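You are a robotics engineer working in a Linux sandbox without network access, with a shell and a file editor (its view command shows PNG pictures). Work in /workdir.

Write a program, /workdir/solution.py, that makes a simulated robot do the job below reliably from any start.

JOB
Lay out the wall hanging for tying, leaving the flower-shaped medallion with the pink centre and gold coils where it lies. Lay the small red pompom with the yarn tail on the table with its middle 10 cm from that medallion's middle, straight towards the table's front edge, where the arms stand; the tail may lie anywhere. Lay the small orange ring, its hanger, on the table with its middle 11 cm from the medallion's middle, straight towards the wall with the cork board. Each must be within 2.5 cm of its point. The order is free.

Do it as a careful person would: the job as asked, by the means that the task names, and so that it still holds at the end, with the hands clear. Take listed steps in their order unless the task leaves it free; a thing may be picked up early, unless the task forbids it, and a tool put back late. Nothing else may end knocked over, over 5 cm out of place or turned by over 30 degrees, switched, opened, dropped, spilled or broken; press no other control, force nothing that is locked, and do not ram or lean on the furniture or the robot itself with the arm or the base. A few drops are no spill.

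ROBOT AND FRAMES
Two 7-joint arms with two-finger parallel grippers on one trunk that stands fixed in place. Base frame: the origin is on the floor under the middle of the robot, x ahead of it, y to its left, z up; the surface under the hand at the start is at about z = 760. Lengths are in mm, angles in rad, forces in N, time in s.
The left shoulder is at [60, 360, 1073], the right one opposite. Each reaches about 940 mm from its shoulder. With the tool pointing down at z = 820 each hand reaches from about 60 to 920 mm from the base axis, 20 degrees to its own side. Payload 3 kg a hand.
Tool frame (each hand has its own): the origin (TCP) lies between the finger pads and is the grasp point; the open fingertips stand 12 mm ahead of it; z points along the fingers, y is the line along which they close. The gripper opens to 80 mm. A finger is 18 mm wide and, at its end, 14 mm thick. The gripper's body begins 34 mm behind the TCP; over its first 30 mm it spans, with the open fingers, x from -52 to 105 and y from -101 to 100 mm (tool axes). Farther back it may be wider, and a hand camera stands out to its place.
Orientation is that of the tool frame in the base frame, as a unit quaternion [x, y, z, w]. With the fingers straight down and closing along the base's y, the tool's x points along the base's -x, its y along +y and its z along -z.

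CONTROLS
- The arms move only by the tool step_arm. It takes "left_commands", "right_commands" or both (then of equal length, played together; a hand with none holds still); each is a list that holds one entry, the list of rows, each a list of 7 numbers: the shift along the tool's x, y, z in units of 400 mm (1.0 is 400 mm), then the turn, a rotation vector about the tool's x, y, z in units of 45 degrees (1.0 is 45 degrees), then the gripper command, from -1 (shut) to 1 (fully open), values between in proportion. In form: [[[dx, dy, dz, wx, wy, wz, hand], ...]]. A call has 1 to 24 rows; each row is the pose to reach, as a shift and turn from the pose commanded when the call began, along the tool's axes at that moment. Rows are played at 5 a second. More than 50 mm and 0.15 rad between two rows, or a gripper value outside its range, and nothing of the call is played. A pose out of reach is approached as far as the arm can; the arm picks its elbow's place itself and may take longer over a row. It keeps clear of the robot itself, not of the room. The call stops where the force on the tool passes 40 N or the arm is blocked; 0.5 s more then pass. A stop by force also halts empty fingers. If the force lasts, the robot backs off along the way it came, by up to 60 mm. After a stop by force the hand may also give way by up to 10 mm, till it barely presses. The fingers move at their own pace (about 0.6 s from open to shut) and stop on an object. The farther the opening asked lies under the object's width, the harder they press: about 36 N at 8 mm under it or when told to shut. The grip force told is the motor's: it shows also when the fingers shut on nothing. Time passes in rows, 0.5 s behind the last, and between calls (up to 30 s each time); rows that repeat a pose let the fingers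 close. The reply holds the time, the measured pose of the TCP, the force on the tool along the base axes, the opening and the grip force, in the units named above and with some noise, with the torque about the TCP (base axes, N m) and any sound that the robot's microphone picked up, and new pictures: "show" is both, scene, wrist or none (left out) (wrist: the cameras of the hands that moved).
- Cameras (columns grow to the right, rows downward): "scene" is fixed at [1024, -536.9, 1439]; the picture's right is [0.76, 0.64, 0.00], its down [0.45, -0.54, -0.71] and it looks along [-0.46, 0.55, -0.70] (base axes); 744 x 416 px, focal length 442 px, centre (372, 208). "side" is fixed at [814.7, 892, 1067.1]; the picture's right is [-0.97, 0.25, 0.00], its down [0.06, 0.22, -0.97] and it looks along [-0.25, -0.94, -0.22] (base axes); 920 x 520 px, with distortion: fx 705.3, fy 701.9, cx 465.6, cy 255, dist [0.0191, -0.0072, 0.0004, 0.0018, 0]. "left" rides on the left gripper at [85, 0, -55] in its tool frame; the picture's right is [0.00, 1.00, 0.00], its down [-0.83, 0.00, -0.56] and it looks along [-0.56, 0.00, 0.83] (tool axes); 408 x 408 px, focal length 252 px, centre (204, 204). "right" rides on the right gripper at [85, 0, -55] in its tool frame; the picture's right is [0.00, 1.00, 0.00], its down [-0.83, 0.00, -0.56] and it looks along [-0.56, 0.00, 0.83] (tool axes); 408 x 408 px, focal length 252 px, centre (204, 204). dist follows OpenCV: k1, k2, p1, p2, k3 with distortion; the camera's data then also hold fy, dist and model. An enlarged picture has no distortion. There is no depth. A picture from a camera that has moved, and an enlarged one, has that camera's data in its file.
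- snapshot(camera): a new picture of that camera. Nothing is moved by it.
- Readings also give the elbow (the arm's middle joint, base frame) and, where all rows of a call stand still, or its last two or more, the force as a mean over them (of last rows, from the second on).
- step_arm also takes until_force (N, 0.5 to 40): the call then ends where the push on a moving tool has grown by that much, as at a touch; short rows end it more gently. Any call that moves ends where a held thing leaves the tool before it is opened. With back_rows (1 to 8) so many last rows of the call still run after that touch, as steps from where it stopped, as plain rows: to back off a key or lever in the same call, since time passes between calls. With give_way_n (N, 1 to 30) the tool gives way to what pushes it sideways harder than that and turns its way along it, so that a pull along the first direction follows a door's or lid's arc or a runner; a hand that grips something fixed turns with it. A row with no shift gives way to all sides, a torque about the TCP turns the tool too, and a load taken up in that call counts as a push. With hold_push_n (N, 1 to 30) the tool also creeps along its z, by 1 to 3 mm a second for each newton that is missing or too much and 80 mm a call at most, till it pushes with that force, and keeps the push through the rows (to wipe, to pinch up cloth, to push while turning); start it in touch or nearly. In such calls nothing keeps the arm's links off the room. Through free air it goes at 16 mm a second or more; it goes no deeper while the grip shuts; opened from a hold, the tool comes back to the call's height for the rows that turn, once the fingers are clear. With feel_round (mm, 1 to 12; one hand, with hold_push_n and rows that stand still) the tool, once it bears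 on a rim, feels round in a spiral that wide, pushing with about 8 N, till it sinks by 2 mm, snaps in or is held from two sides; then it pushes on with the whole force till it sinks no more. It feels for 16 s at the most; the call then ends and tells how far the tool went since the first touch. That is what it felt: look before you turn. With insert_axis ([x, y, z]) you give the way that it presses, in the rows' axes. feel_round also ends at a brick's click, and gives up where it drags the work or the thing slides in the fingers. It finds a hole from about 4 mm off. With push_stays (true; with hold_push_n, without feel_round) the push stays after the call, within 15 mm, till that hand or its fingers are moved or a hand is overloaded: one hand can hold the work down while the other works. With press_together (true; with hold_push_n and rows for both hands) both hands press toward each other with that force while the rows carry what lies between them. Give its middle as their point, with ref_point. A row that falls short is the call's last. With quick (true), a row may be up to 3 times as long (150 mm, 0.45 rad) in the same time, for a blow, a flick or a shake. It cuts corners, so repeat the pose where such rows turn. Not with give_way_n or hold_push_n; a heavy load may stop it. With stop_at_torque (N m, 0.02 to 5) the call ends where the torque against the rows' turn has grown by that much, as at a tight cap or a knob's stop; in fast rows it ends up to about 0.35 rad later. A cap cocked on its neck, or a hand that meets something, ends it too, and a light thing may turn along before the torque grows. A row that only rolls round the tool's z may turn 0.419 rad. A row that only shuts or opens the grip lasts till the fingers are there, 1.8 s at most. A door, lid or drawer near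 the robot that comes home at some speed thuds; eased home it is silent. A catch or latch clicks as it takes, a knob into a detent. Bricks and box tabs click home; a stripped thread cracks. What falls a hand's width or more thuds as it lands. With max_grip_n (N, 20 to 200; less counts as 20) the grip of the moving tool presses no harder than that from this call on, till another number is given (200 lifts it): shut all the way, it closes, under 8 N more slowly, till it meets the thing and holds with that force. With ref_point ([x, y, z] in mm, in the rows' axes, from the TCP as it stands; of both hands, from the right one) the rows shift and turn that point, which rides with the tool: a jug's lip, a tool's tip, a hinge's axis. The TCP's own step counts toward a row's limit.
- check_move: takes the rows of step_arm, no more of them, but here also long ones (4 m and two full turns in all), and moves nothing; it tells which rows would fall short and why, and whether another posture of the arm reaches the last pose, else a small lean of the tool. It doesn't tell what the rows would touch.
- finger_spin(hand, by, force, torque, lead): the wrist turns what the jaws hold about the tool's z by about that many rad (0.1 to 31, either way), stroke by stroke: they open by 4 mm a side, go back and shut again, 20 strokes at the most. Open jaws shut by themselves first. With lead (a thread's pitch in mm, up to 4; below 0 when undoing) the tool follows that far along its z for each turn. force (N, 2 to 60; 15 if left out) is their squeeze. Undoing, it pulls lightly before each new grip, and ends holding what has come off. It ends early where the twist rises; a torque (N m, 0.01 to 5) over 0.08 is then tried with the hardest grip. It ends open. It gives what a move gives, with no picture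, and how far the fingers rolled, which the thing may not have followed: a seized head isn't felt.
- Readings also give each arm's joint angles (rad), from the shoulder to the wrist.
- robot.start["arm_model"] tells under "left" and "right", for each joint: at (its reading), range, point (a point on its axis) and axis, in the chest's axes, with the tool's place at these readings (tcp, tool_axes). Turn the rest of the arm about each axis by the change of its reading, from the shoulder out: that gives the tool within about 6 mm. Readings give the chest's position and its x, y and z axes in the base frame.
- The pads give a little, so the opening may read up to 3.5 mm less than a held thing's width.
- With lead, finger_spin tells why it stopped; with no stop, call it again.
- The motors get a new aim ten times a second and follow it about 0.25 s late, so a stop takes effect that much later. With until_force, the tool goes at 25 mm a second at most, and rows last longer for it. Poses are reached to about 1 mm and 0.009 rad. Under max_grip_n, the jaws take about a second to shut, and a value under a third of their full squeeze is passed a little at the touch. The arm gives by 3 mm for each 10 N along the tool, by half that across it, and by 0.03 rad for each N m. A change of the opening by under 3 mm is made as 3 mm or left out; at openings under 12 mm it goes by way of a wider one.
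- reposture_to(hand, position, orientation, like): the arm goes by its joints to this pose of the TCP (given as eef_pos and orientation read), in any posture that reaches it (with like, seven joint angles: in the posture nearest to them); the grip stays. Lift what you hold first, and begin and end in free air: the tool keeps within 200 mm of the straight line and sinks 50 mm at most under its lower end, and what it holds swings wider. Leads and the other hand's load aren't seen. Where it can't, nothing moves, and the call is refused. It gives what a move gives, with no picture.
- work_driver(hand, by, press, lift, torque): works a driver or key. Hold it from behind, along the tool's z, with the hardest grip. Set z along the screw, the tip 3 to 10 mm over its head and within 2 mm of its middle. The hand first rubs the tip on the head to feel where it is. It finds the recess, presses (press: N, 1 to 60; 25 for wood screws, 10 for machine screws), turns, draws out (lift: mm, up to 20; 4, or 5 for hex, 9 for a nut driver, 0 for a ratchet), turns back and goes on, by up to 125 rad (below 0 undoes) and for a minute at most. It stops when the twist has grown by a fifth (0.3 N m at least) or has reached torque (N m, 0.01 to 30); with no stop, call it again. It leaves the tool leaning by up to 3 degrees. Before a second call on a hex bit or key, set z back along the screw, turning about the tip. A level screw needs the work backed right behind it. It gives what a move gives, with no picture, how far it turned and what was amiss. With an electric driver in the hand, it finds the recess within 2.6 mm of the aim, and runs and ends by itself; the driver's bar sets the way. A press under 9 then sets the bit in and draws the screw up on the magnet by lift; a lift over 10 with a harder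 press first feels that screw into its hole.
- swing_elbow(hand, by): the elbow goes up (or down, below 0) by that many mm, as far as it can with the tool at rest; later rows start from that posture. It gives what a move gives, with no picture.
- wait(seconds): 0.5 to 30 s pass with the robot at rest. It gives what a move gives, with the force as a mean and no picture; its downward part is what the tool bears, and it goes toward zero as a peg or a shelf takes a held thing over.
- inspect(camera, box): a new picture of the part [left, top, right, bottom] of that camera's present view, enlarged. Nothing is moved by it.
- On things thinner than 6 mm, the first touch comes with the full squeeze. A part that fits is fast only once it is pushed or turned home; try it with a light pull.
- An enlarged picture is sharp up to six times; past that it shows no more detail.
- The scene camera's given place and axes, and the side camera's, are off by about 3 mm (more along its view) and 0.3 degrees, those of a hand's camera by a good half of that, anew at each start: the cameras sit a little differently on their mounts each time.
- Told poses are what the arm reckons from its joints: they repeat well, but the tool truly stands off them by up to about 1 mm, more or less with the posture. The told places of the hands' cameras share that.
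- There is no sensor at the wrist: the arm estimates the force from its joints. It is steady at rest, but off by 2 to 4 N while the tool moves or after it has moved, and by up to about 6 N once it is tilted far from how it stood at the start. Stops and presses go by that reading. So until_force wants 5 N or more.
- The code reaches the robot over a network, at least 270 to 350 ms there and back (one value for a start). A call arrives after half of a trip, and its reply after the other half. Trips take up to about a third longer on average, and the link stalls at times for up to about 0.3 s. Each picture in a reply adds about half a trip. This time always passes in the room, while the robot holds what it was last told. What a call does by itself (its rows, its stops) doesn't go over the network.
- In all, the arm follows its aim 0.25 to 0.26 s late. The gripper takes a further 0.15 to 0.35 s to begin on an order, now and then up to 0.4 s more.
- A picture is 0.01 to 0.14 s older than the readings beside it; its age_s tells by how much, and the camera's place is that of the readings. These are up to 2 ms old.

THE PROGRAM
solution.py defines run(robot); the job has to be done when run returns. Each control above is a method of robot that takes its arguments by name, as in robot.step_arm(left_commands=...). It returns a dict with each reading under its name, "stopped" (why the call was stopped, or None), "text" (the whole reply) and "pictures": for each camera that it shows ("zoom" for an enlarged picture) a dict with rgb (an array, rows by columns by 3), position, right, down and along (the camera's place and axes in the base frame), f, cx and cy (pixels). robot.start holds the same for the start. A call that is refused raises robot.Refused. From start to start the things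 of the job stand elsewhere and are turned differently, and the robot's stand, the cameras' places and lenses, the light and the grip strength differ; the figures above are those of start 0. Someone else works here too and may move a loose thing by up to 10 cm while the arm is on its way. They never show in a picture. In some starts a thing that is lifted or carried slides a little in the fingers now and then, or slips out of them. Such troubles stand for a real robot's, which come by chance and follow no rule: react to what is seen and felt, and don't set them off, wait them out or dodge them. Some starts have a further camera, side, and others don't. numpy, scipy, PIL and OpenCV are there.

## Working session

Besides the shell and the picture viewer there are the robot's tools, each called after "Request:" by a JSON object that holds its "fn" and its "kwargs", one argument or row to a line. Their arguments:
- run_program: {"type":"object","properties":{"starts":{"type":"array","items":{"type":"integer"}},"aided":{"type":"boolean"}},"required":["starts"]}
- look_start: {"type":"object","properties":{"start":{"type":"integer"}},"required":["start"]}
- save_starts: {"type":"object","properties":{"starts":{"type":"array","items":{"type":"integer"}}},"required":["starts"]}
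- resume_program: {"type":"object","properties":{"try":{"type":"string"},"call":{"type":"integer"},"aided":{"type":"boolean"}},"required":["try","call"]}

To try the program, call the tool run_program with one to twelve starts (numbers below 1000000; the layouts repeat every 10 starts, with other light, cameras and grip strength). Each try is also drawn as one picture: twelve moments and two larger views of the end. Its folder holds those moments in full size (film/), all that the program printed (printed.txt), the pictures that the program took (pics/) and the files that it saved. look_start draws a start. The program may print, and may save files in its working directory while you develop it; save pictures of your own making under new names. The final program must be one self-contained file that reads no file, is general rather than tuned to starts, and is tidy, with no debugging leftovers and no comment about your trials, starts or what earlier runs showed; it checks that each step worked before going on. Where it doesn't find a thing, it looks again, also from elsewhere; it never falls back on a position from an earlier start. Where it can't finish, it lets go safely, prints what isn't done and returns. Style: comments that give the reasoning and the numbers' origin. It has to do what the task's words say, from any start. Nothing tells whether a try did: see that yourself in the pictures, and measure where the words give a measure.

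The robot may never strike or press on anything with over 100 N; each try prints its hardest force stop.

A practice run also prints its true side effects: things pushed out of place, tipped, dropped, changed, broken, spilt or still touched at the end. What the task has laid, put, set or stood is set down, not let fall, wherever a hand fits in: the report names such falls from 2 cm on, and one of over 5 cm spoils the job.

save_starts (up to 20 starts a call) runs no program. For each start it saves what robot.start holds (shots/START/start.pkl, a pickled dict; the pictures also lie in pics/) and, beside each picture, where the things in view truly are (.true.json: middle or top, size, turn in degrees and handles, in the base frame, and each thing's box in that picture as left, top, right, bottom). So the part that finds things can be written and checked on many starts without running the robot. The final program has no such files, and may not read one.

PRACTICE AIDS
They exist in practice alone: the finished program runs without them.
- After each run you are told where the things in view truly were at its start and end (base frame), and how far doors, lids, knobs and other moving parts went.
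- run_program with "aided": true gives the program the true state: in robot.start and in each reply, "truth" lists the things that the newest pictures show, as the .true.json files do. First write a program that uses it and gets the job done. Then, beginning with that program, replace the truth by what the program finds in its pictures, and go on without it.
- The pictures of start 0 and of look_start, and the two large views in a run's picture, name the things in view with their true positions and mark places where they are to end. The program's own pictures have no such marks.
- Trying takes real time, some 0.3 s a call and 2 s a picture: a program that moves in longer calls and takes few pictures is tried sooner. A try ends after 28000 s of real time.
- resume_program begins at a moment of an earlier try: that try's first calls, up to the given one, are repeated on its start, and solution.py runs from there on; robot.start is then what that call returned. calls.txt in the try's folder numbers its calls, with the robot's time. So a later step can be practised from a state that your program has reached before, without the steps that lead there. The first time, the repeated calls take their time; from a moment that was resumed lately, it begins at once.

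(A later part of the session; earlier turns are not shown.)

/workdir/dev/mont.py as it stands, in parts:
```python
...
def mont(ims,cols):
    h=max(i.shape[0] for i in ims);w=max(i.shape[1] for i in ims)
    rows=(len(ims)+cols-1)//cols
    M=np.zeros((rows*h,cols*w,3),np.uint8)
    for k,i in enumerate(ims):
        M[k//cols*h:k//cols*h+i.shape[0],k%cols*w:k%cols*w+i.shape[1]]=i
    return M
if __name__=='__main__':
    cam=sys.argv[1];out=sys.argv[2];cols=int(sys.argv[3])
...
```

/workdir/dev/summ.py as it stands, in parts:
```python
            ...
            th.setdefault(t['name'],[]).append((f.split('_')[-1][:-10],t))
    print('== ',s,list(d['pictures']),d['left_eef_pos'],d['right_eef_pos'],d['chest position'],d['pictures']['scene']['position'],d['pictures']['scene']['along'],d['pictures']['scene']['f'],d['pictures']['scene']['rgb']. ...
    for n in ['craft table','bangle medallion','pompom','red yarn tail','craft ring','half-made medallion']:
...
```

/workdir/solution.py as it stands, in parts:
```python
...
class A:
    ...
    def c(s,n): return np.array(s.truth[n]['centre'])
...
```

View /workdir/dev/m1.png

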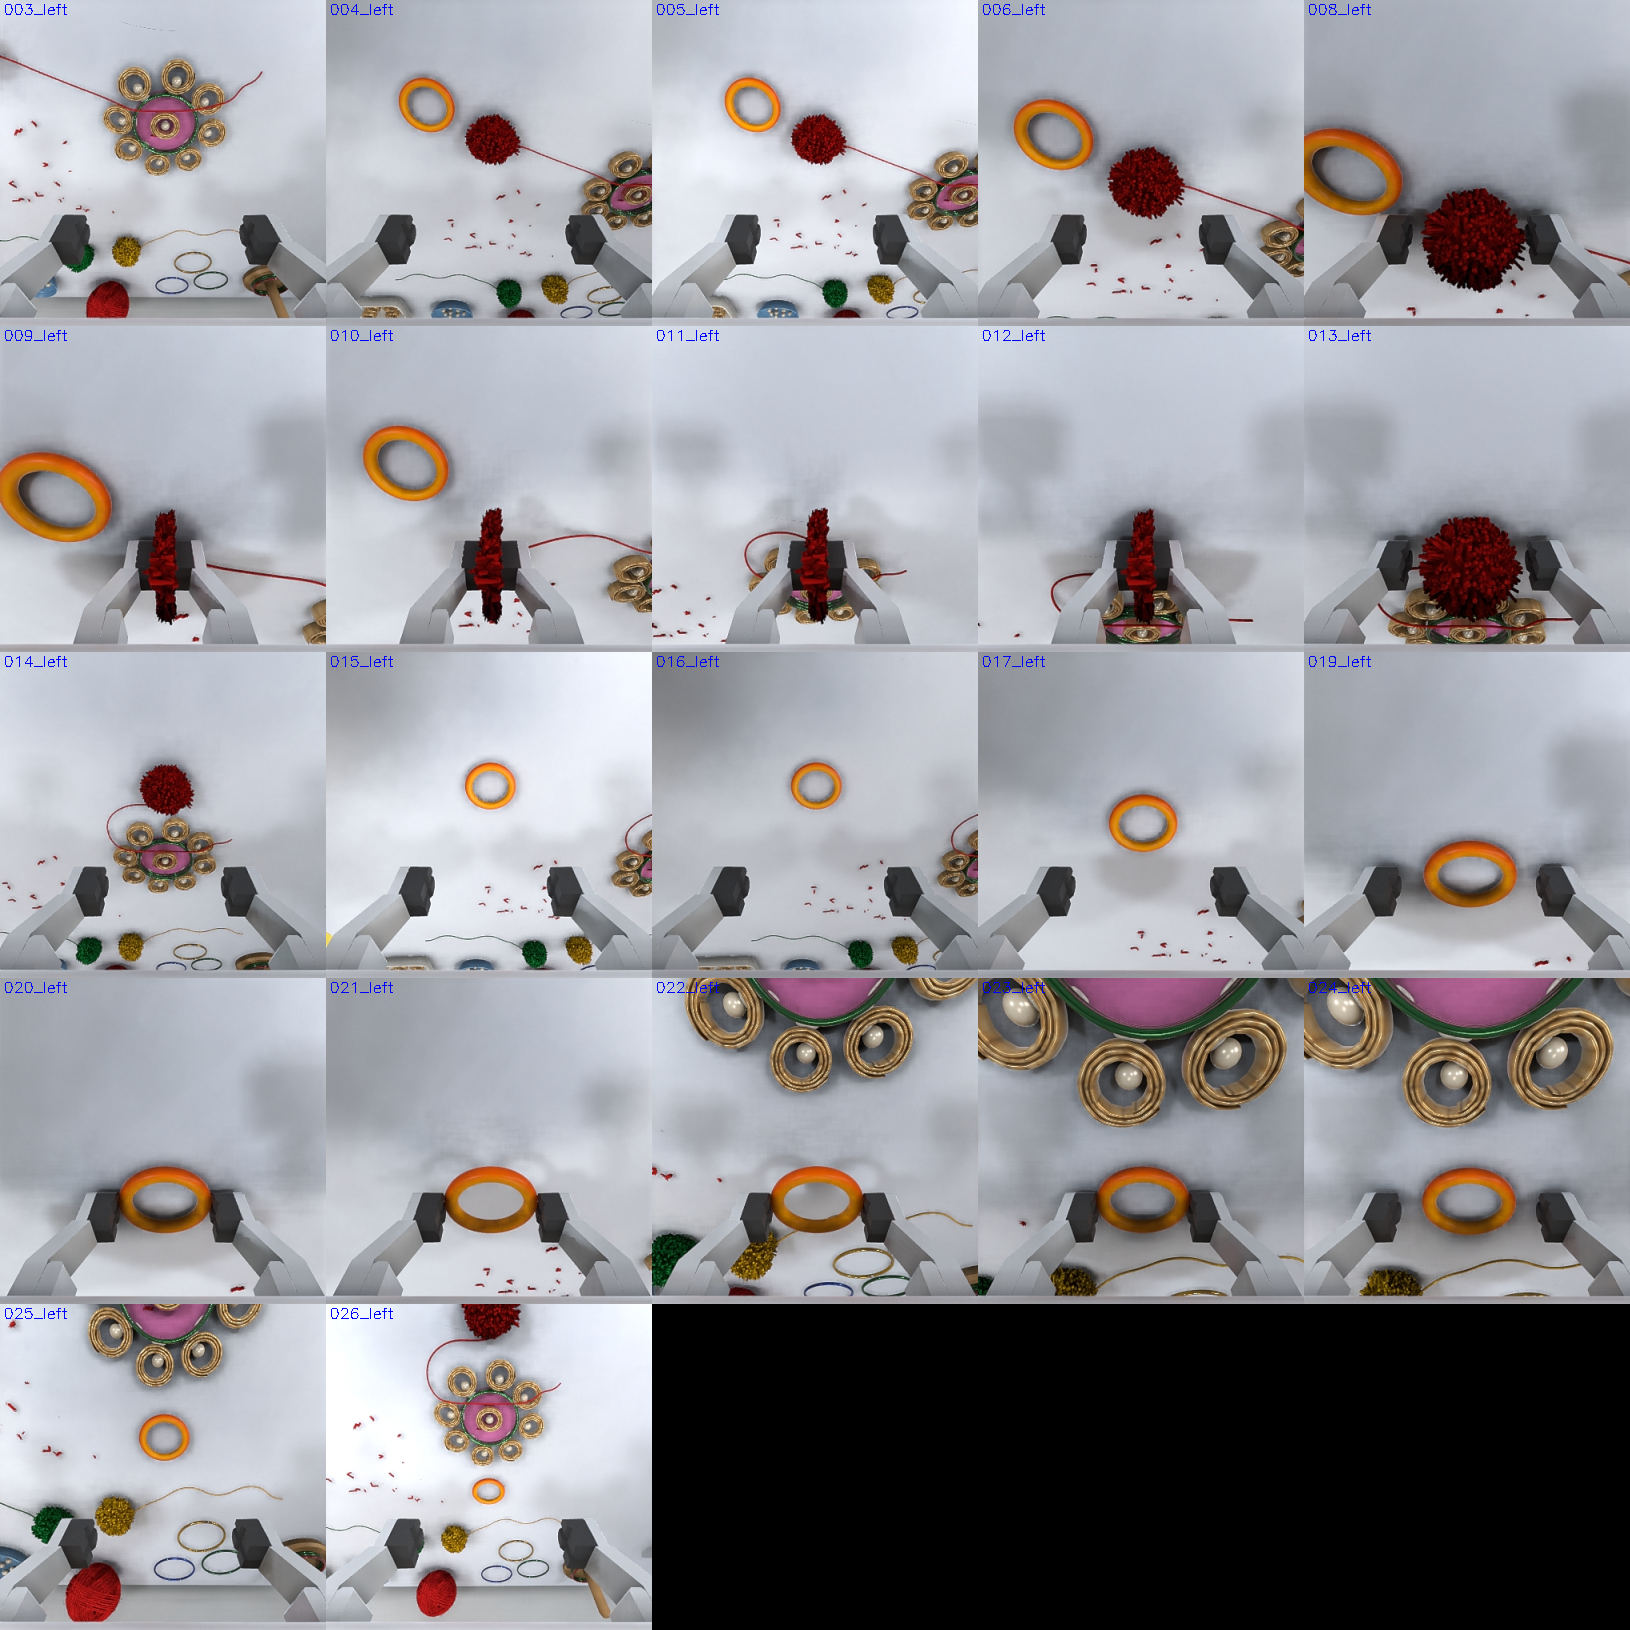

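Request:
{"fn": "save_starts", "kwargs": {
  "starts": [20,21,22,23,24,25,26,27,28,29,30,31,32,33,34,35,36,37,38,39]
}}

```text
shots/20: start.pkl, pics/000_scene.true.json, pics/000_right.true.json, pics/000_left.true.json, pics/000_side.true.json
shots/21: start.pkl, pics/000_scene.true.json, pics/000_right.true.json, pics/000_left.true.json, pics/000_side.true.json
shots/22: start.pkl, pics/000_scene.true.json, pics/000_right.true.json, pics/000_left.true.json, pics/000_side.true.json
shots/23: start.pkl, pics/000_scene.true.json, pics/000_right.true.json, pics/000_left.true.json, pics/000_side.true.json
shots/24: start.pkl, pics/000_scene.true.json, pics/000_right.true.json, pics/000_left.true.json, pics/000_side.true.json
shots/25: start.pkl, pics/000_scene.true.json, pics/000_right.true.json, pics/000_left.true.json, pics/000_side.true.json
shots/26: start.pkl, pics/000_scene.true.json, pics/000_right.true.json, pics/000_left.true.json, pics/000_side.true.json
shots/27: start.pkl, pics/000_scene.true.json, pics/000_right.true.json, pics/000_left.true.json, pics/000_side.true.json
shots/28: start.pkl, pics/000_scene.true.json, pics/000_right.true.json, pics/000_left.true.json, pics/000_side.true.json
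shots/29: start.pkl, pics/000_scene.true.json, pics/000_right.true.json, pics/000_left.true.json, pics/000_side.true.json
shots/30: start.pkl, pics/000_scene.true.json, pics/000_right.true.json, pics/000_left.true.json, pics/000_side.true.json
shots/31: start.pkl, pics/000_scene.true.json, pics/000_right.true.json, pics/000_left.true.json, pics/000_side.true.json
shots/32: start.pkl, pics/000_scene.true.json, pics/000_right.true.json, pics/000_left.true.json, pics/000_side.true.json
shots/33: start.pkl, pics/000_scene.true.json, pics/000_right.true.json, pics/000_left.true.json, pics/000_side.true.json
shots/34: start.pkl, pics/000_scene.true.json, pics/000_right.true.json, pics/000_left.true.json, pics/000_side.true.json
shots/35: start.pkl, pics/000_scene.true.json, pics/000_right.true.json, pics/000_left.true.json, pics/000_side.true.json
shots/36: start.pkl, pics/000_scene.true.json, pics/000_right.true.json, pics/000_left.true.json, pics/000_side.true.json
shots/37: start.pkl, pics/000_scene.true.json, pics/000_right.true.json, pics/000_left.true.json, pics/000_side.true.json
shots/38: start.pkl, pics/000_scene.true.json, pics/000_right.true.json, pics/000_left.true.json, pics/000_side.true.json
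shots/39: start.pkl, pics/000_scene.true.json, pics/000_right.true.json, pics/000_left.true.json, pics/000_side.true.json
```

Request:
{"fn": "save_starts", "kwargs": {
  "starts": [40,41,42,43,44,45,46,47,48,49,50,51,52,53,54,55,56,57,58,59]
}}

```text
shots/40: start.pkl, pics/000_scene.true.json, pics/000_right.true.json, pics/000_left.true.json, pics/000_side.true.json
shots/41: start.pkl, pics/000_scene.true.json, pics/000_right.true.json, pics/000_left.true.json, pics/000_side.true.json
shots/42: start.pkl, pics/000_scene.true.json, pics/000_right.true.json, pics/000_left.true.json, pics/000_side.true.json
shots/43: start.pkl, pics/000_scene.true.json, pics/000_right.true.json, pics/000_left.true.json, pics/000_side.true.json
shots/44: start.pkl, pics/000_scene.true.json, pics/000_right.true.json, pics/000_left.true.json, pics/000_side.true.json
shots/45: start.pkl, pics/000_scene.true.json, pics/000_right.true.json, pics/000_left.true.json, pics/000_side.true.json
shots/46: start.pkl, pics/000_scene.true.json, pics/000_right.true.json, pics/000_left.true.json, pics/000_side.true.json
shots/47: start.pkl, pics/000_scene.true.json, pics/000_right.true.json, pics/000_left.true.json, pics/000_side.true.json
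shots/48: start.pkl, pics/000_scene.true.json, pics/000_right.true.json, pics/000_left.true.json, pics/000_side.true.json
shots/49: start.pkl, pics/000_scene.true.json, pics/000_right.true.json, pics/000_left.true.json, pics/000_side.true.json
shots/50: start.pkl, pics/000_scene.true.json, pics/000_right.true.json, pics/000_left.true.json, pics/000_side.true.json
shots/51: start.pkl, pics/000_scene.true.json, pics/000_right.true.json, pics/000_left.true.json, pics/000_side.true.json
shots/52: start.pkl, pics/000_scene.true.json, pics/000_right.true.json, pics/000_left.true.json, pics/000_side.true.json
shots/53: start.pkl, pics/000_scene.true.json, pics/000_right.true.json, pics/000_left.true.json, pics/000_side.true.json
shots/54: start.pkl, pics/000_scene.true.json, pics/000_right.true.json, pics/000_left.true.json, pics/000_side.true.json
shots/55: start.pkl, pics/000_scene.true.json, pics/000_right.true.json, pics/000_left.true.json, pics/000_side.true.json
shots/56: start.pkl, pics/000_scene.true.json, pics/000_right.true.json, pics/000_left.true.json, pics/000_side.true.json
shots/57: start.pkl, pics/000_scene.true.json, pics/000_right.true.json, pics/000_left.true.json, pics/000_side.true.json
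shots/58: start.pkl, pics/000_scene.true.json, pics/000_right.true.json, pics/000_left.true.json, pics/000_side.true.json
shots/59: start.pkl, pics/000_scene.true.json, pics/000_right.true.json, pics/000_left.true.json, pics/000_side.true.json
```

Request:
{"fn": "save_starts", "kwargs": {
  "starts": [60,61,62,63,64,65,66,67,68,69,70,71,72,73,74,75,76,77,78,79]
}}

```text
shots/60: start.pkl, pics/000_scene.true.json, pics/000_right.true.json, pics/000_left.true.json, pics/000_side.true.json
shots/61: start.pkl, pics/000_scene.true.json, pics/000_right.true.json, pics/000_left.true.json, pics/000_side.true.json
shots/62: start.pkl, pics/000_scene.true.json, pics/000_right.true.json, pics/000_left.true.json, pics/000_side.true.json
shots/63: start.pkl, pics/000_scene.true.json, pics/000_right.true.json, pics/000_left.true.json, pics/000_side.true.json
shots/64: start.pkl, pics/000_scene.true.json, pics/000_right.true.json, pics/000_left.true.json, pics/000_side.true.json
shots/65: start.pkl, pics/000_scene.true.json, pics/000_right.true.json, pics/000_left.true.json, pics/000_side.true.json
shots/66: start.pkl, pics/000_scene.true.json, pics/000_right.true.json, pics/000_left.true.json, pics/000_side.true.json
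shots/67: start.pkl, pics/000_scene.true.json, pics/000_right.true.json, pics/000_left.true.json, pics/000_side.true.json
shots/68: start.pkl, pics/000_scene.true.json, pics/000_right.true.json, pics/000_left.true.json, pics/000_side.true.json
shots/69: start.pkl, pics/000_scene.true.json, pics/000_right.true.json, pics/000_left.true.json, pics/000_side.true.json
shots/70: start.pkl, pics/000_scene.true.json, pics/000_right.true.json, pics/000_left.true.json, pics/000_side.true.json
shots/71: start.pkl, pics/000_scene.true.json, pics/000_right.true.json, pics/000_left.true.json, pics/000_side.true.json
shots/72: start.pkl, pics/000_scene.true.json, pics/000_right.true.json, pics/000_left.true.json, pics/000_side.true.json
shots/73: start.pkl, pics/000_scene.true.json, pics/000_right.true.json, pics/000_left.true.json, pics/000_side.true.json
shots/74: start.pkl, pics/000_scene.true.json, pics/000_right.true.json, pics/000_left.true.json, pics/000_side.true.json
shots/75: start.pkl, pics/000_scene.true.json, pics/000_right.true.json, pics/000_left.true.json, pics/000_side.true.json
shots/76: start.pkl, pics/000_scene.true.json, pics/000_right.true.json, pics/000_left.true.json, pics/000_side.true.json
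shots/77: start.pkl, pics/000_scene.true.json, pics/000_right.true.json, pics/000_left.true.json, pics/000_side.true.json
shots/78: start.pkl, pics/000_scene.true.json, pics/000_right.true.json, pics/000_left.true.json, pics/000_side.true.json
shots/79: start.pkl, pics/000_scene.true.json, pics/000_right.true.json, pics/000_left.true.json, pics/000_side.true.json
```

```bash
cd /workdir; cat > dev/data.py <<'E'
import pickle,numpy as np,glob,json,os
TABLE={0:(705,50),1:(705,150),2:(655,0),3:(655,100),4:(655,100),5:(655,100),6:(655,100),7:(655,100),8:(705,100),9:(655,100)}
RING={0:(575,-229),1:(663,33),2:(657,-127),3:(485,103),4:(608,-29),5:(621,-61),6:(479,-141),7:(642,-20),8:(627,10),9:(540,-87)}
def truth(s):
    t=np.array(TABLE[s%10],float)
    return dict(medallion=t+[24.5,135],pompom=t+[-51,-34],ring=np.array(RING[s%10],float),half=t+[-84,-395],disc=t+[130,-375],ypom=t+[229,75],coil=t+[-120,-475])
def load(s): return pickle.load(open(f'/workdir/shots/{s}/start.pkl','rb'))
STARTS=sorted(int(os.path.basename(p)) for p in glob.glob('/workdir/shots/*'))
E
cat > dev/crops.py <<'E'
import sys;sys.path.insert(0,'/workdir/dev')
from data import *;from mont import mont;import cv2
def proj(p,P):
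    d=P-p['position'];z=d@p['along'];x=d@p['right']/z;y=d@p['down']/z
    if 'dist' in p:
        k1,k2,p1,p2,k3=p['dist'];r=x*x+y*y;g=1+k1*r+k2*r*r
        x,y=x*g+2*p1*x*y+p2*(r+2*x*x),y*g+p1*(r+2*y*y)+2*p2*x*y
    return p['f']*x+p['cx'],p.get('fy',p['f'])*y+p['cy']
def top(p,c,z,half,res):
    g=np.arange(-half,half,res);X,Y=np.meshgrid(c[0]+g,c[1]+g,indexing='ij')
    u,v=proj(p,np.dstack([X,Y,np.full_like(X,z)]))
    return cv2.remap(p['rgb'],(u-.5).astype('f'),(v-.5).astype('f'),cv2.INTER_LINEAR)
if __name__=='__main__':
    ims=[]
    for s in STARTS:
        d=load(s);t=truth(s);p=d['pictures'][sys.argv[1]]
        im=np.hstack([top(p,t['medallion'],765,72,1.5),np.vstack([top(p,t['ring'],764,36,1.5),top(p,t['pompom'],776,36,1.5)])])[...,::-1].copy()
        cv2.putText(im,str(s),(0,10),0,0.4,(255,0,0),1);ims.append(im)
    cv2.imwrite('/workdir/dev/m1.png',mont(ims,10))
E
python3 dev/crops.py scene; python3 - <<'E'
import json,glob
import sys;sys.path.insert(0,'/workdir/dev')
from data import *
for s in STARTS:
    t=truth(s)
    for x in json.load(open(f'/workdir/shots/{s}/pics/000_scene.true.json'))['things']:
        for n,k in (('craft ring','ring'),('bangle medallion','medallion')):
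            if x['name']==n and np.abs(np.array(x['centre'][:2])-t[k]).max()>1.5: print(s,x)
        if x['name']=='craft table' and (x['top'][2]!=760 or x['yaw']!=-90): print(s,x)
print(set(tuple(sorted(load(s)['pictures'])) for s in STARTS), set(load(s)['pictures']['left']['f'] for s in STARTS))
E
```

```text
{('left', 'right', 'scene', 'side')} {252.4}
```

View /workdir/dev/m1.png

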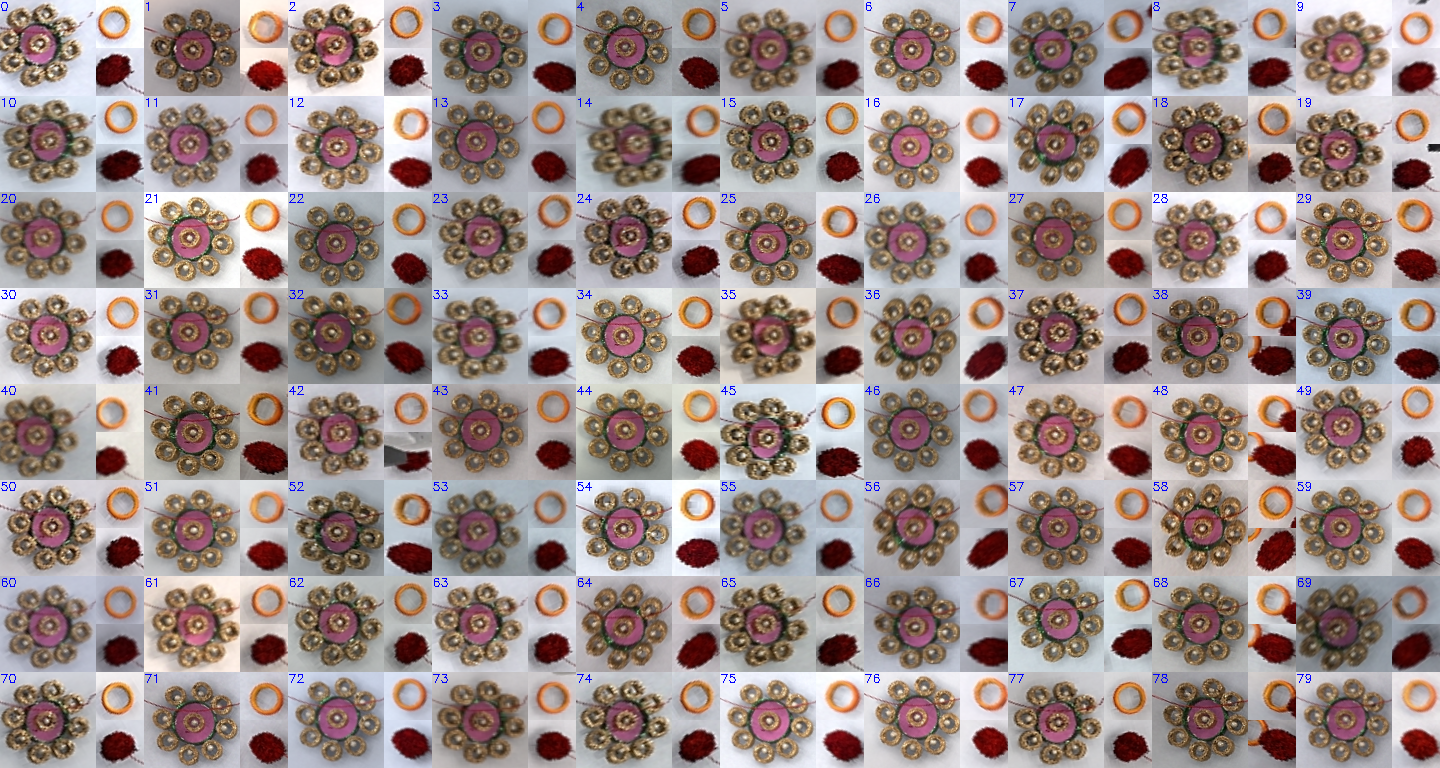

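```bash
cd /workdir; cat > dev/col.py <<'E'
import sys;sys.path.insert(0,'/workdir/dev')
from data import *;from crops import proj;import cv2
def wb(rgb):
    a=rgb.astype('f');mx=a.max(2);mn=a.min(2)
    m=(mx-mn<0.3*mx)&(mx>np.median(mx)*0.8)&(mx<250)
    w=np.median(a[m]/a[m].mean(1,keepdims=True),0)
    return a/w, np.median(mx[m])
S={}
for s in STARTS:
    d=load(s);t=truth(s)
    for cam in ('left','right'):
        p=d['pictures'][cam];a,lev=wb(p['rgb']);hsv=cv2.cvtColor((a/lev).astype('f'),cv2.COLOR_RGB2HSV)
        hsv[...,0]=(hsv[...,0]+180)%360-180
        an=np.linspace(0,6.28,40)
        for n,k,r,z in (('ring','ring',20.5,766),('pom','pompom',7,778),('pink','medallion',22,762),('gold','medallion',48,767),('halfc','half',22,762),('halfred','half',32.5,766),('disc','disc',15,760),('ypom','ypom',6,778),('coil','coil',12,767),('table','medallion',100,760)):
            u,v=proj(p,np.c_[t[k][0]+r*np.cos(an),t[k][1]+r*np.sin(an),np.full(40,z)])
            if u.min()<2 or u.max()>405 or v.min()<2 or v.max()>(268 if abs(u.mean()-204)>70 else 400): continue
            x=hsv[v.astype(int),u.astype(int)]
            S.setdefault(n,[]).append(np.r_[np.percentile(x,25,0),np.percentile(x,50,0),np.percentile(x,75,0)])
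np.set_printoptions(precision=2,suppress=True,linewidth=200)
for n,v in S.items():
    v=np.array(v);print(n,len(v))
    for j,c in enumerate('HSV'): print('   ',c,'q25',np.percentile(v[:,j],[0,5,50]),'med',np.percentile(v[:,3+j],[0,5,50,95,100]),'q75',np.percentile(v[:,6+j],[50,95,100]))
E
python3 dev/col.py
```

```text
pom 112
    H q25 [-2.25 -0.97  0.  ] med [-1.79 -0.61  0.48  1.11  1.85] q75 [1.05 1.86 2.3 ]
    S q25 [0.84 0.87 0.93] med [0.92 0.93 0.97 1.   1.  ] q75 [1. 1. 1.]
    V q25 [0.15 0.21 0.32] med [0.18 0.25 0.35 0.44 0.6 ] q75 [0.39 0.49 0.66]
pink 90
    H q25 [-30.73 -29.82 -25.02] med [-28.89 -27.91 -22.4   -9.7   16.45] q75 [-16.66  25.46  31.15]
    S q25 [0.28 0.34 0.43] med [0.39 0.41 0.47 0.49 0.5 ] q75 [0.48 0.5  0.58]
    V q25 [0.3  0.48 0.65] med [0.46 0.56 0.71 0.82 0.85] q75 [0.78 0.86 0.9 ]
gold 78
    H q25 [24.32 27.99 30.18] med [30.25 30.5  31.91 33.07 33.76] q75 [33.34 34.78 35.65]
    S q25 [0.11 0.17 0.21] med [0.2  0.27 0.36 0.43 0.47] q75 [0.47 0.53 0.57]
    V q25 [0.35 0.41 0.52] med [0.44 0.53 0.63 0.71 0.77] q75 [0.73 0.83 0.86]
ypom 40
    H q25 [38.88 39.63 41.01] med [40.17 40.94 41.93 42.78 43.43] q75 [42.55 43.78 43.89]
    S q25 [0.81 0.87 0.95] med [0.93 0.96 0.99 1.   1.  ] q75 [1. 1. 1.]
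    V q25 [0.25 0.32 0.46] med [0.27 0.36 0.51 0.68 0.76] q75 [0.55 0.76 0.82]
table 67
    H q25 [-153.09 -146.35   20.2 ] med [-142.72 -133.36   35.6    87.38  101.13] q75 [ 48.81 131.17 154.02]
    S q25 [0.   0.   0.01] med [0.01 0.01 0.02 0.05 0.07] q75 [0.02 0.07 0.08]
    V q25 [0.74 0.86 0.95] med [0.76 0.91 0.98 1.07 1.14] q75 [1.01 1.15 1.19]
ring 79
    H q25 [ 2.68 18.61 24.55] med [14.61 23.16 29.5  33.22 51.25] q75 [31.58 35.55 52.5 ]
    S q25 [0.06 0.35 0.7 ] med [0.16 0.55 0.76 0.86 0.91] q75 [0.81 0.91 0.96]
    V q25 [0.62 0.75 0.97] med [0.75 0.87 1.02 1.14 1.19] q75 [1.08 1.19 1.25]
halfc 70
    H q25 [37.07 41.96 47.59] med [45.49 46.45 48.09 48.88 49.56] q75 [48.6  49.57 51.82]
    S q25 [0.46 0.59 0.63] med [0.52 0.61 0.64 0.66 0.67] q75 [0.65 0.68 0.68]
    V q25 [0.58 0.67 0.75] med [0.59 0.7  0.77 0.88 1.15] q75 [0.8  0.92 1.15]
halfred 63
    H q25 [0.8  1.93 5.52] med [ 2.99  4.4  12.27 26.08 31.16] q75 [20.07 34.81 40.76]
    S q25 [0.26 0.33 0.46] med [0.47 0.53 0.59 0.67 0.73] q75 [0.66 0.79 0.83]
    V q25 [0.36 0.41 0.47] med [0.44 0.45 0.55 0.67 0.83] q75 [0.66 0.8  1.08]
disc 54
    H q25 [-35.42 -33.95 -28.55] med [-35.07 -33.46 -28.12 -26.5  -26.31] q75 [-27.64 -26.1  -25.86]
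    S q25 [0.37 0.39 0.44] med [0.37 0.4  0.44 0.46 0.47] q75 [0.44 0.46 0.47]
    V q25 [0.9  1.01 1.11] med [0.94 1.02 1.12 1.2  1.24] q75 [1.12 1.21 1.24]
coil 27
    H q25 [22.72 30.44 32.07] med [30.83 31.17 33.02 33.78 34.36] q75 [33.87 34.65 38.67]
    S q25 [0.02 0.05 0.39] med [0.09 0.19 0.43 0.51 0.54] q75 [0.49 0.56 0.59]
    V q25 [0.54 0.56 0.68] med [0.67 0.69 0.74 0.9  0.92] q75 [0.84 1.   1.04]
```

```bash
cd /workdir; cat > dev/vision.py <<'E'
import cv2
import numpy as np

NOMINAL_TABLE = 760.0
RADIUS = {"medallion": 63.0, "pompom": 18.0, "ring": 24.5}
MIDDLE = {"medallion": 5.0, "pompom": 16.0, "ring": 3.7}
CELL = 1.5


def ramp(value, zero, one):
    """0 at `zero`, 1 at `one`, in proportion between them."""
    return np.clip((value - zero) / (one - zero), 0.0, 1.0)


def band(plan, inner, outer, sector=None):
    """For each cell, the mean of the plan over a ring round it, or over an eighth of that."""
    n = int(outer / CELL) + 1
    x, y = np.mgrid[-n:n + 1, -n:n + 1] * CELL
    r = np.hypot(x, y)
    kernel = ramp(r, inner - CELL, inner) * ramp(r, outer + CELL, outer)
    if sector is not None:
        kernel *= np.floor(np.arctan2(y, x) / (np.pi / 4)) % 8 == sector
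    return cv2.filter2D(plan, -1, kernel / kernel.sum(), borderType=cv2.BORDER_CONSTANT)


def all_round(plan, inner, outer):
    """Like band, but what six of the eight eighths reach: a quarter may be hidden."""
    return np.sort([band(plan, inner, outer, k) for k in range(8)], axis=0)[2]


class View:
    def __init__(self, picture):
        self.camera = picture
        self.origin = np.asarray(picture["position"], float)
        self.axes = np.array([picture[k] for k in ("right", "down", "along")], float)
        self.focal = np.array([picture["f"], picture.get("fy", picture["f"])], float)
        self.centre = np.array([picture["cx"], picture["cy"]], float) - 0.5
        rgb = np.asarray(picture["rgb"], np.float32)
        high, low = rgb.max(axis=2), rgb.min(axis=2)
        pale = (high - low < 0.3 * high) & (high > 0.8 * np.median(high)) & (high < 250)
        white = np.median(rgb[pale], axis=0) if pale.mean() > 0.02 else np.float32(255)
        hue, sat, self.value = cv2.split(cv2.cvtColor(rgb / white, cv2.COLOR_RGB2HSV))
        hue = (hue + 180) % 360 - 180
        sat = sat * ramp(self.value, 0.03, 0.10)
        self.red = ramp(abs(hue), 16, 10) * ramp(sat, 0.5, 0.7)
        self.pink = ramp(abs(hue + 26), 22, 14) * ramp(sat, 0.15, 0.3) * ramp(sat, 0.75, 0.62)
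        self.gold = ramp(abs(hue - 32), 22, 14) * ramp(sat, 0.12, 0.28)
        yellowest = np.where(high >= 250, 60, 38).astype(np.float32)
        self.orange = ramp(hue, 6, 14) * ramp(hue - yellowest, 8, 0) * ramp(sat, 0.25, 0.65)
        self.coloured = ramp(sat, 0.15, 0.35)

    def pixels(self, points):
        local = (points - self.origin) @ self.axes.T
        depth = np.maximum(local[..., 2], 1.0)
        x, y = local[..., 0] / depth, local[..., 1] / depth
        if self.camera.get("dist") is not None:
            k1, k2, p1, p2, k3 = self.camera["dist"]
            r2 = np.minimum(x * x + y * y, 2.0)
            gain = 1 + r2 * (k1 + r2 * (k2 + r2 * k3))
            x, y = (x * gain + 2 * p1 * x * y + p2 * (r2 + 2 * x * x),
                    y * gain + 2 * p2 * x * y + p1 * (r2 + 2 * y * y))
        return (np.stack([x, y], axis=-1) * self.focal + self.centre).astype(np.float32)

    def plans(self, layers, grid, z):
        at = self.pixels(np.dstack([grid, np.full(grid.shape[:2], z)]))
        return [cv2.remap(layer, at, None, cv2.INTER_LINEAR) for layer in layers]

    def match(self, name, grid, z):
        if name == "medallion":
            pink, gold = self.plans([self.pink, self.gold], grid, z)
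            score = np.minimum(band(pink, 17, 28) / 0.8, all_round(gold, 38, 60) / 0.6)
            fit = band(pink, 0, 31) + band(gold, 35, 63)
        elif name == "ring":
            orange, coloured = self.plans([self.orange, self.coloured], grid, z)
            fit = band(orange, 18, 24)
            score = (all_round(orange, 18, 24) - band(orange, 0, 11) - band(orange, 31, 37)
                     - 0.5 * band(coloured, 31, 60))
        else:
            red, = self.plans([self.red], grid, z)
            fit = band(red, 0, 24)
            score = all_round(red, 5, 14) - np.sort([band(red, 30, 38, k) for k in range(8)], axis=0)[6]
        return score, fit

def grid_over(low, high):
    return np.stack(np.mgrid[low[0]:high[0]:CELL, low[1]:high[1]:CELL], axis=-1)
E
cat > dev/evalv.py <<'E'
import sys,time;sys.path.insert(0,'/workdir/dev')
from data import *;from vision import *
from multiprocessing import Pool
cv2.setNumThreads(1)
G=grid_over((250,-700),(1050,800))
def one(s):
    d=load(s);t=truth(s);out=[]
    for cam,p in d['pictures'].items():
        v=View(p)
        for n in RADIUS:
            sc,fit=v.match(n,G,760+MIDDLE[n])
            near=np.linalg.norm(G-t[n],axis=2)<30
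            k=np.unravel_index(np.argmax(np.where(near,sc,-9)),sc.shape)
            kf=np.unravel_index(np.argmax(np.where(np.linalg.norm(G-G[k],axis=2)<12,fit,-9)),sc.shape)
            far=np.linalg.norm(G-t[n],axis=2)>45
            k2=np.unravel_index(np.argmax(np.where(far,sc,-9)),sc.shape)
            u=v.pixels(np.r_[t[n],764.]);H,W=p['rgb'].shape[:2];m=(70 if n=='medallion' else 30)*p['f']/np.linalg.norm(np.r_[t[n],764.]-p['position'])*1.3
            vis=m<u[0]<W-m and m<u[1]<H-m and (cam in('scene','side') or u[1]+m<275 or abs(u[0]-204)+m<90)
            out.append((s,cam if cam in('scene','side') else 'hand',n,vis,sc[k],np.linalg.norm(G[kf]-t[n]),sc[k2],G[k2]-TABLE[s%10]))
    return out
if __name__=='__main__':
    t0=time.time();R=sum(Pool(2).map(one,STARTS),[]);print(time.time()-t0)
    np.set_printoptions(precision=2,suppress=True,linewidth=200)
    for cam in('scene','side','hand'):
        for n in RADIUS:
            r=[x for x in R if x[1]==cam and x[2]==n];v=[x for x in r if x[3]]
            print(cam,n,len(v),'true',np.percentile([x[4] for x in v],[0,5,25,50]),'err',np.percentile([x[5] for x in v if x[4]>.3],[50,95,100]),'low',[x[0] for x in sorted(v,key=lambda x:x[4])[:4]])
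            print('      false',[(x[0],round(float(x[6]),2),x[7].astype(int).tolist()) for x in sorted(r,key=lambda x:-x[6])[:4]])
E
python3 dev/evalv.py
```

```text
170.77275705337524
scene medallion 80 true [0.61 0.86 0.97 1.02] err [ 4.83 10.71 18.68] low [14, 8, 45, 35]
      false [(40, 0.24, [50, 97]), (0, 0.21, [-2, 94]), (19, 0.2, [57, 100]), (52, 0.18, [57, 167])]
scene pompom 80 true [0.88 0.93 0.99 1.  ] err [ 5.27 12.55 17.68] low [58, 42, 56, 52]
      false [(22, 0.8, [352, 2]), (69, 0.72, [367, 22]), (0, 0.65, [332, 30]), (45, 0.59, [385, 77])]
scene ring 80 true [0.62 0.68 0.76 0.8 ] err [ 5.21 11.51 15.69] low [53, 55, 66, 40]
      false [(61, 0.13, [233, 90]), (15, 0.08, [226, 85]), (42, 0.06, [235, 89]), (17, 0.06, [346, -255])]
side medallion 80 true [0.24 0.27 0.38 0.49] err [ 4.53 10.63 22.73] low [52, 25, 49, 46]
      false [(19, 0.2, [43, 176]), (28, 0.16, [40, 92]), (15, 0.16, [67, 121]), (36, 0.16, [69, 146])]
side pompom 80 true [0.52 0.61 0.67 0.7 ] err [ 9.25 18.09 20.06] low [55, 74, 79, 36]
      false [(10, 0.99, [329, 6]), (8, 0.99, [335, 50]), (28, 0.99, [335, 5]), (30, 0.98, [335, 4])]
side ring 80 true [0.21 0.52 0.74 0.86] err [ 4.61 11.09 12.78] low [27, 36, 0, 40]
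      false [(44, 0.14, [343, -255]), (32, 0.13, [345, -256]), (14, 0.05, [354, -305]), (75, 0.04, [352, -312])]
hand medallion 45 true [0.95 1.   1.03 1.07] err [2.55 5.78 7.16] low [41, 11, 26, 45]
      false [(18, 0.2, [64, 157]), (58, 0.16, [-21, 131]), (68, 0.14, [13, 91]), (60, 0.13, [58, 103])]
hand pompom 103 true [0.89 0.94 0.99 1.  ] err [2.5  5.49 9.18] low [4, 60, 14, 23]
      false [(58, 1.0, [334, 26]), (32, 1.0, [370, 15]), (20, 1.0, [334, 10]), (8, 0.99, [335, 43])]
hand ring 78 true [0.57 0.69 0.79 0.82] err [2.24 5.54 6.96] low [15, 45, 22, 68]
      false [(42, 0.04, [237, 72]), (2, 0.04, [342, -283]), (3, 0.0, [-78, 590]), (40, 0.0, [337, -285])]
```

```bash
cd /workdir; cat > dev/edgeview.py <<'E'
import sys;sys.path.insert(0,'/workdir/dev')
from data import *;from vision import *;from mont import mont
G=grid_over((150,-600),(650,800))
ims=[]
for s in [1,2,7,9,12,15,17,19,21,36,42,47,52,56,61,69,74,77]:
    p=load(s)['pictures']['scene'];v=View(p)
    im=v.plans([p['rgb']],G,760.)[0][...,::-1]
    im=cv2.resize(im,None,fx=.5,fy=.5,interpolation=cv2.INTER_AREA);cv2.putText(im,str(s),(0,14),0,0.5,(0,0,255),1);ims.append(im)
cv2.imwrite('/workdir/dev/m1.png',mont(ims,3))
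E
python3 dev/edgeview.py
```

```text
(no output)
```

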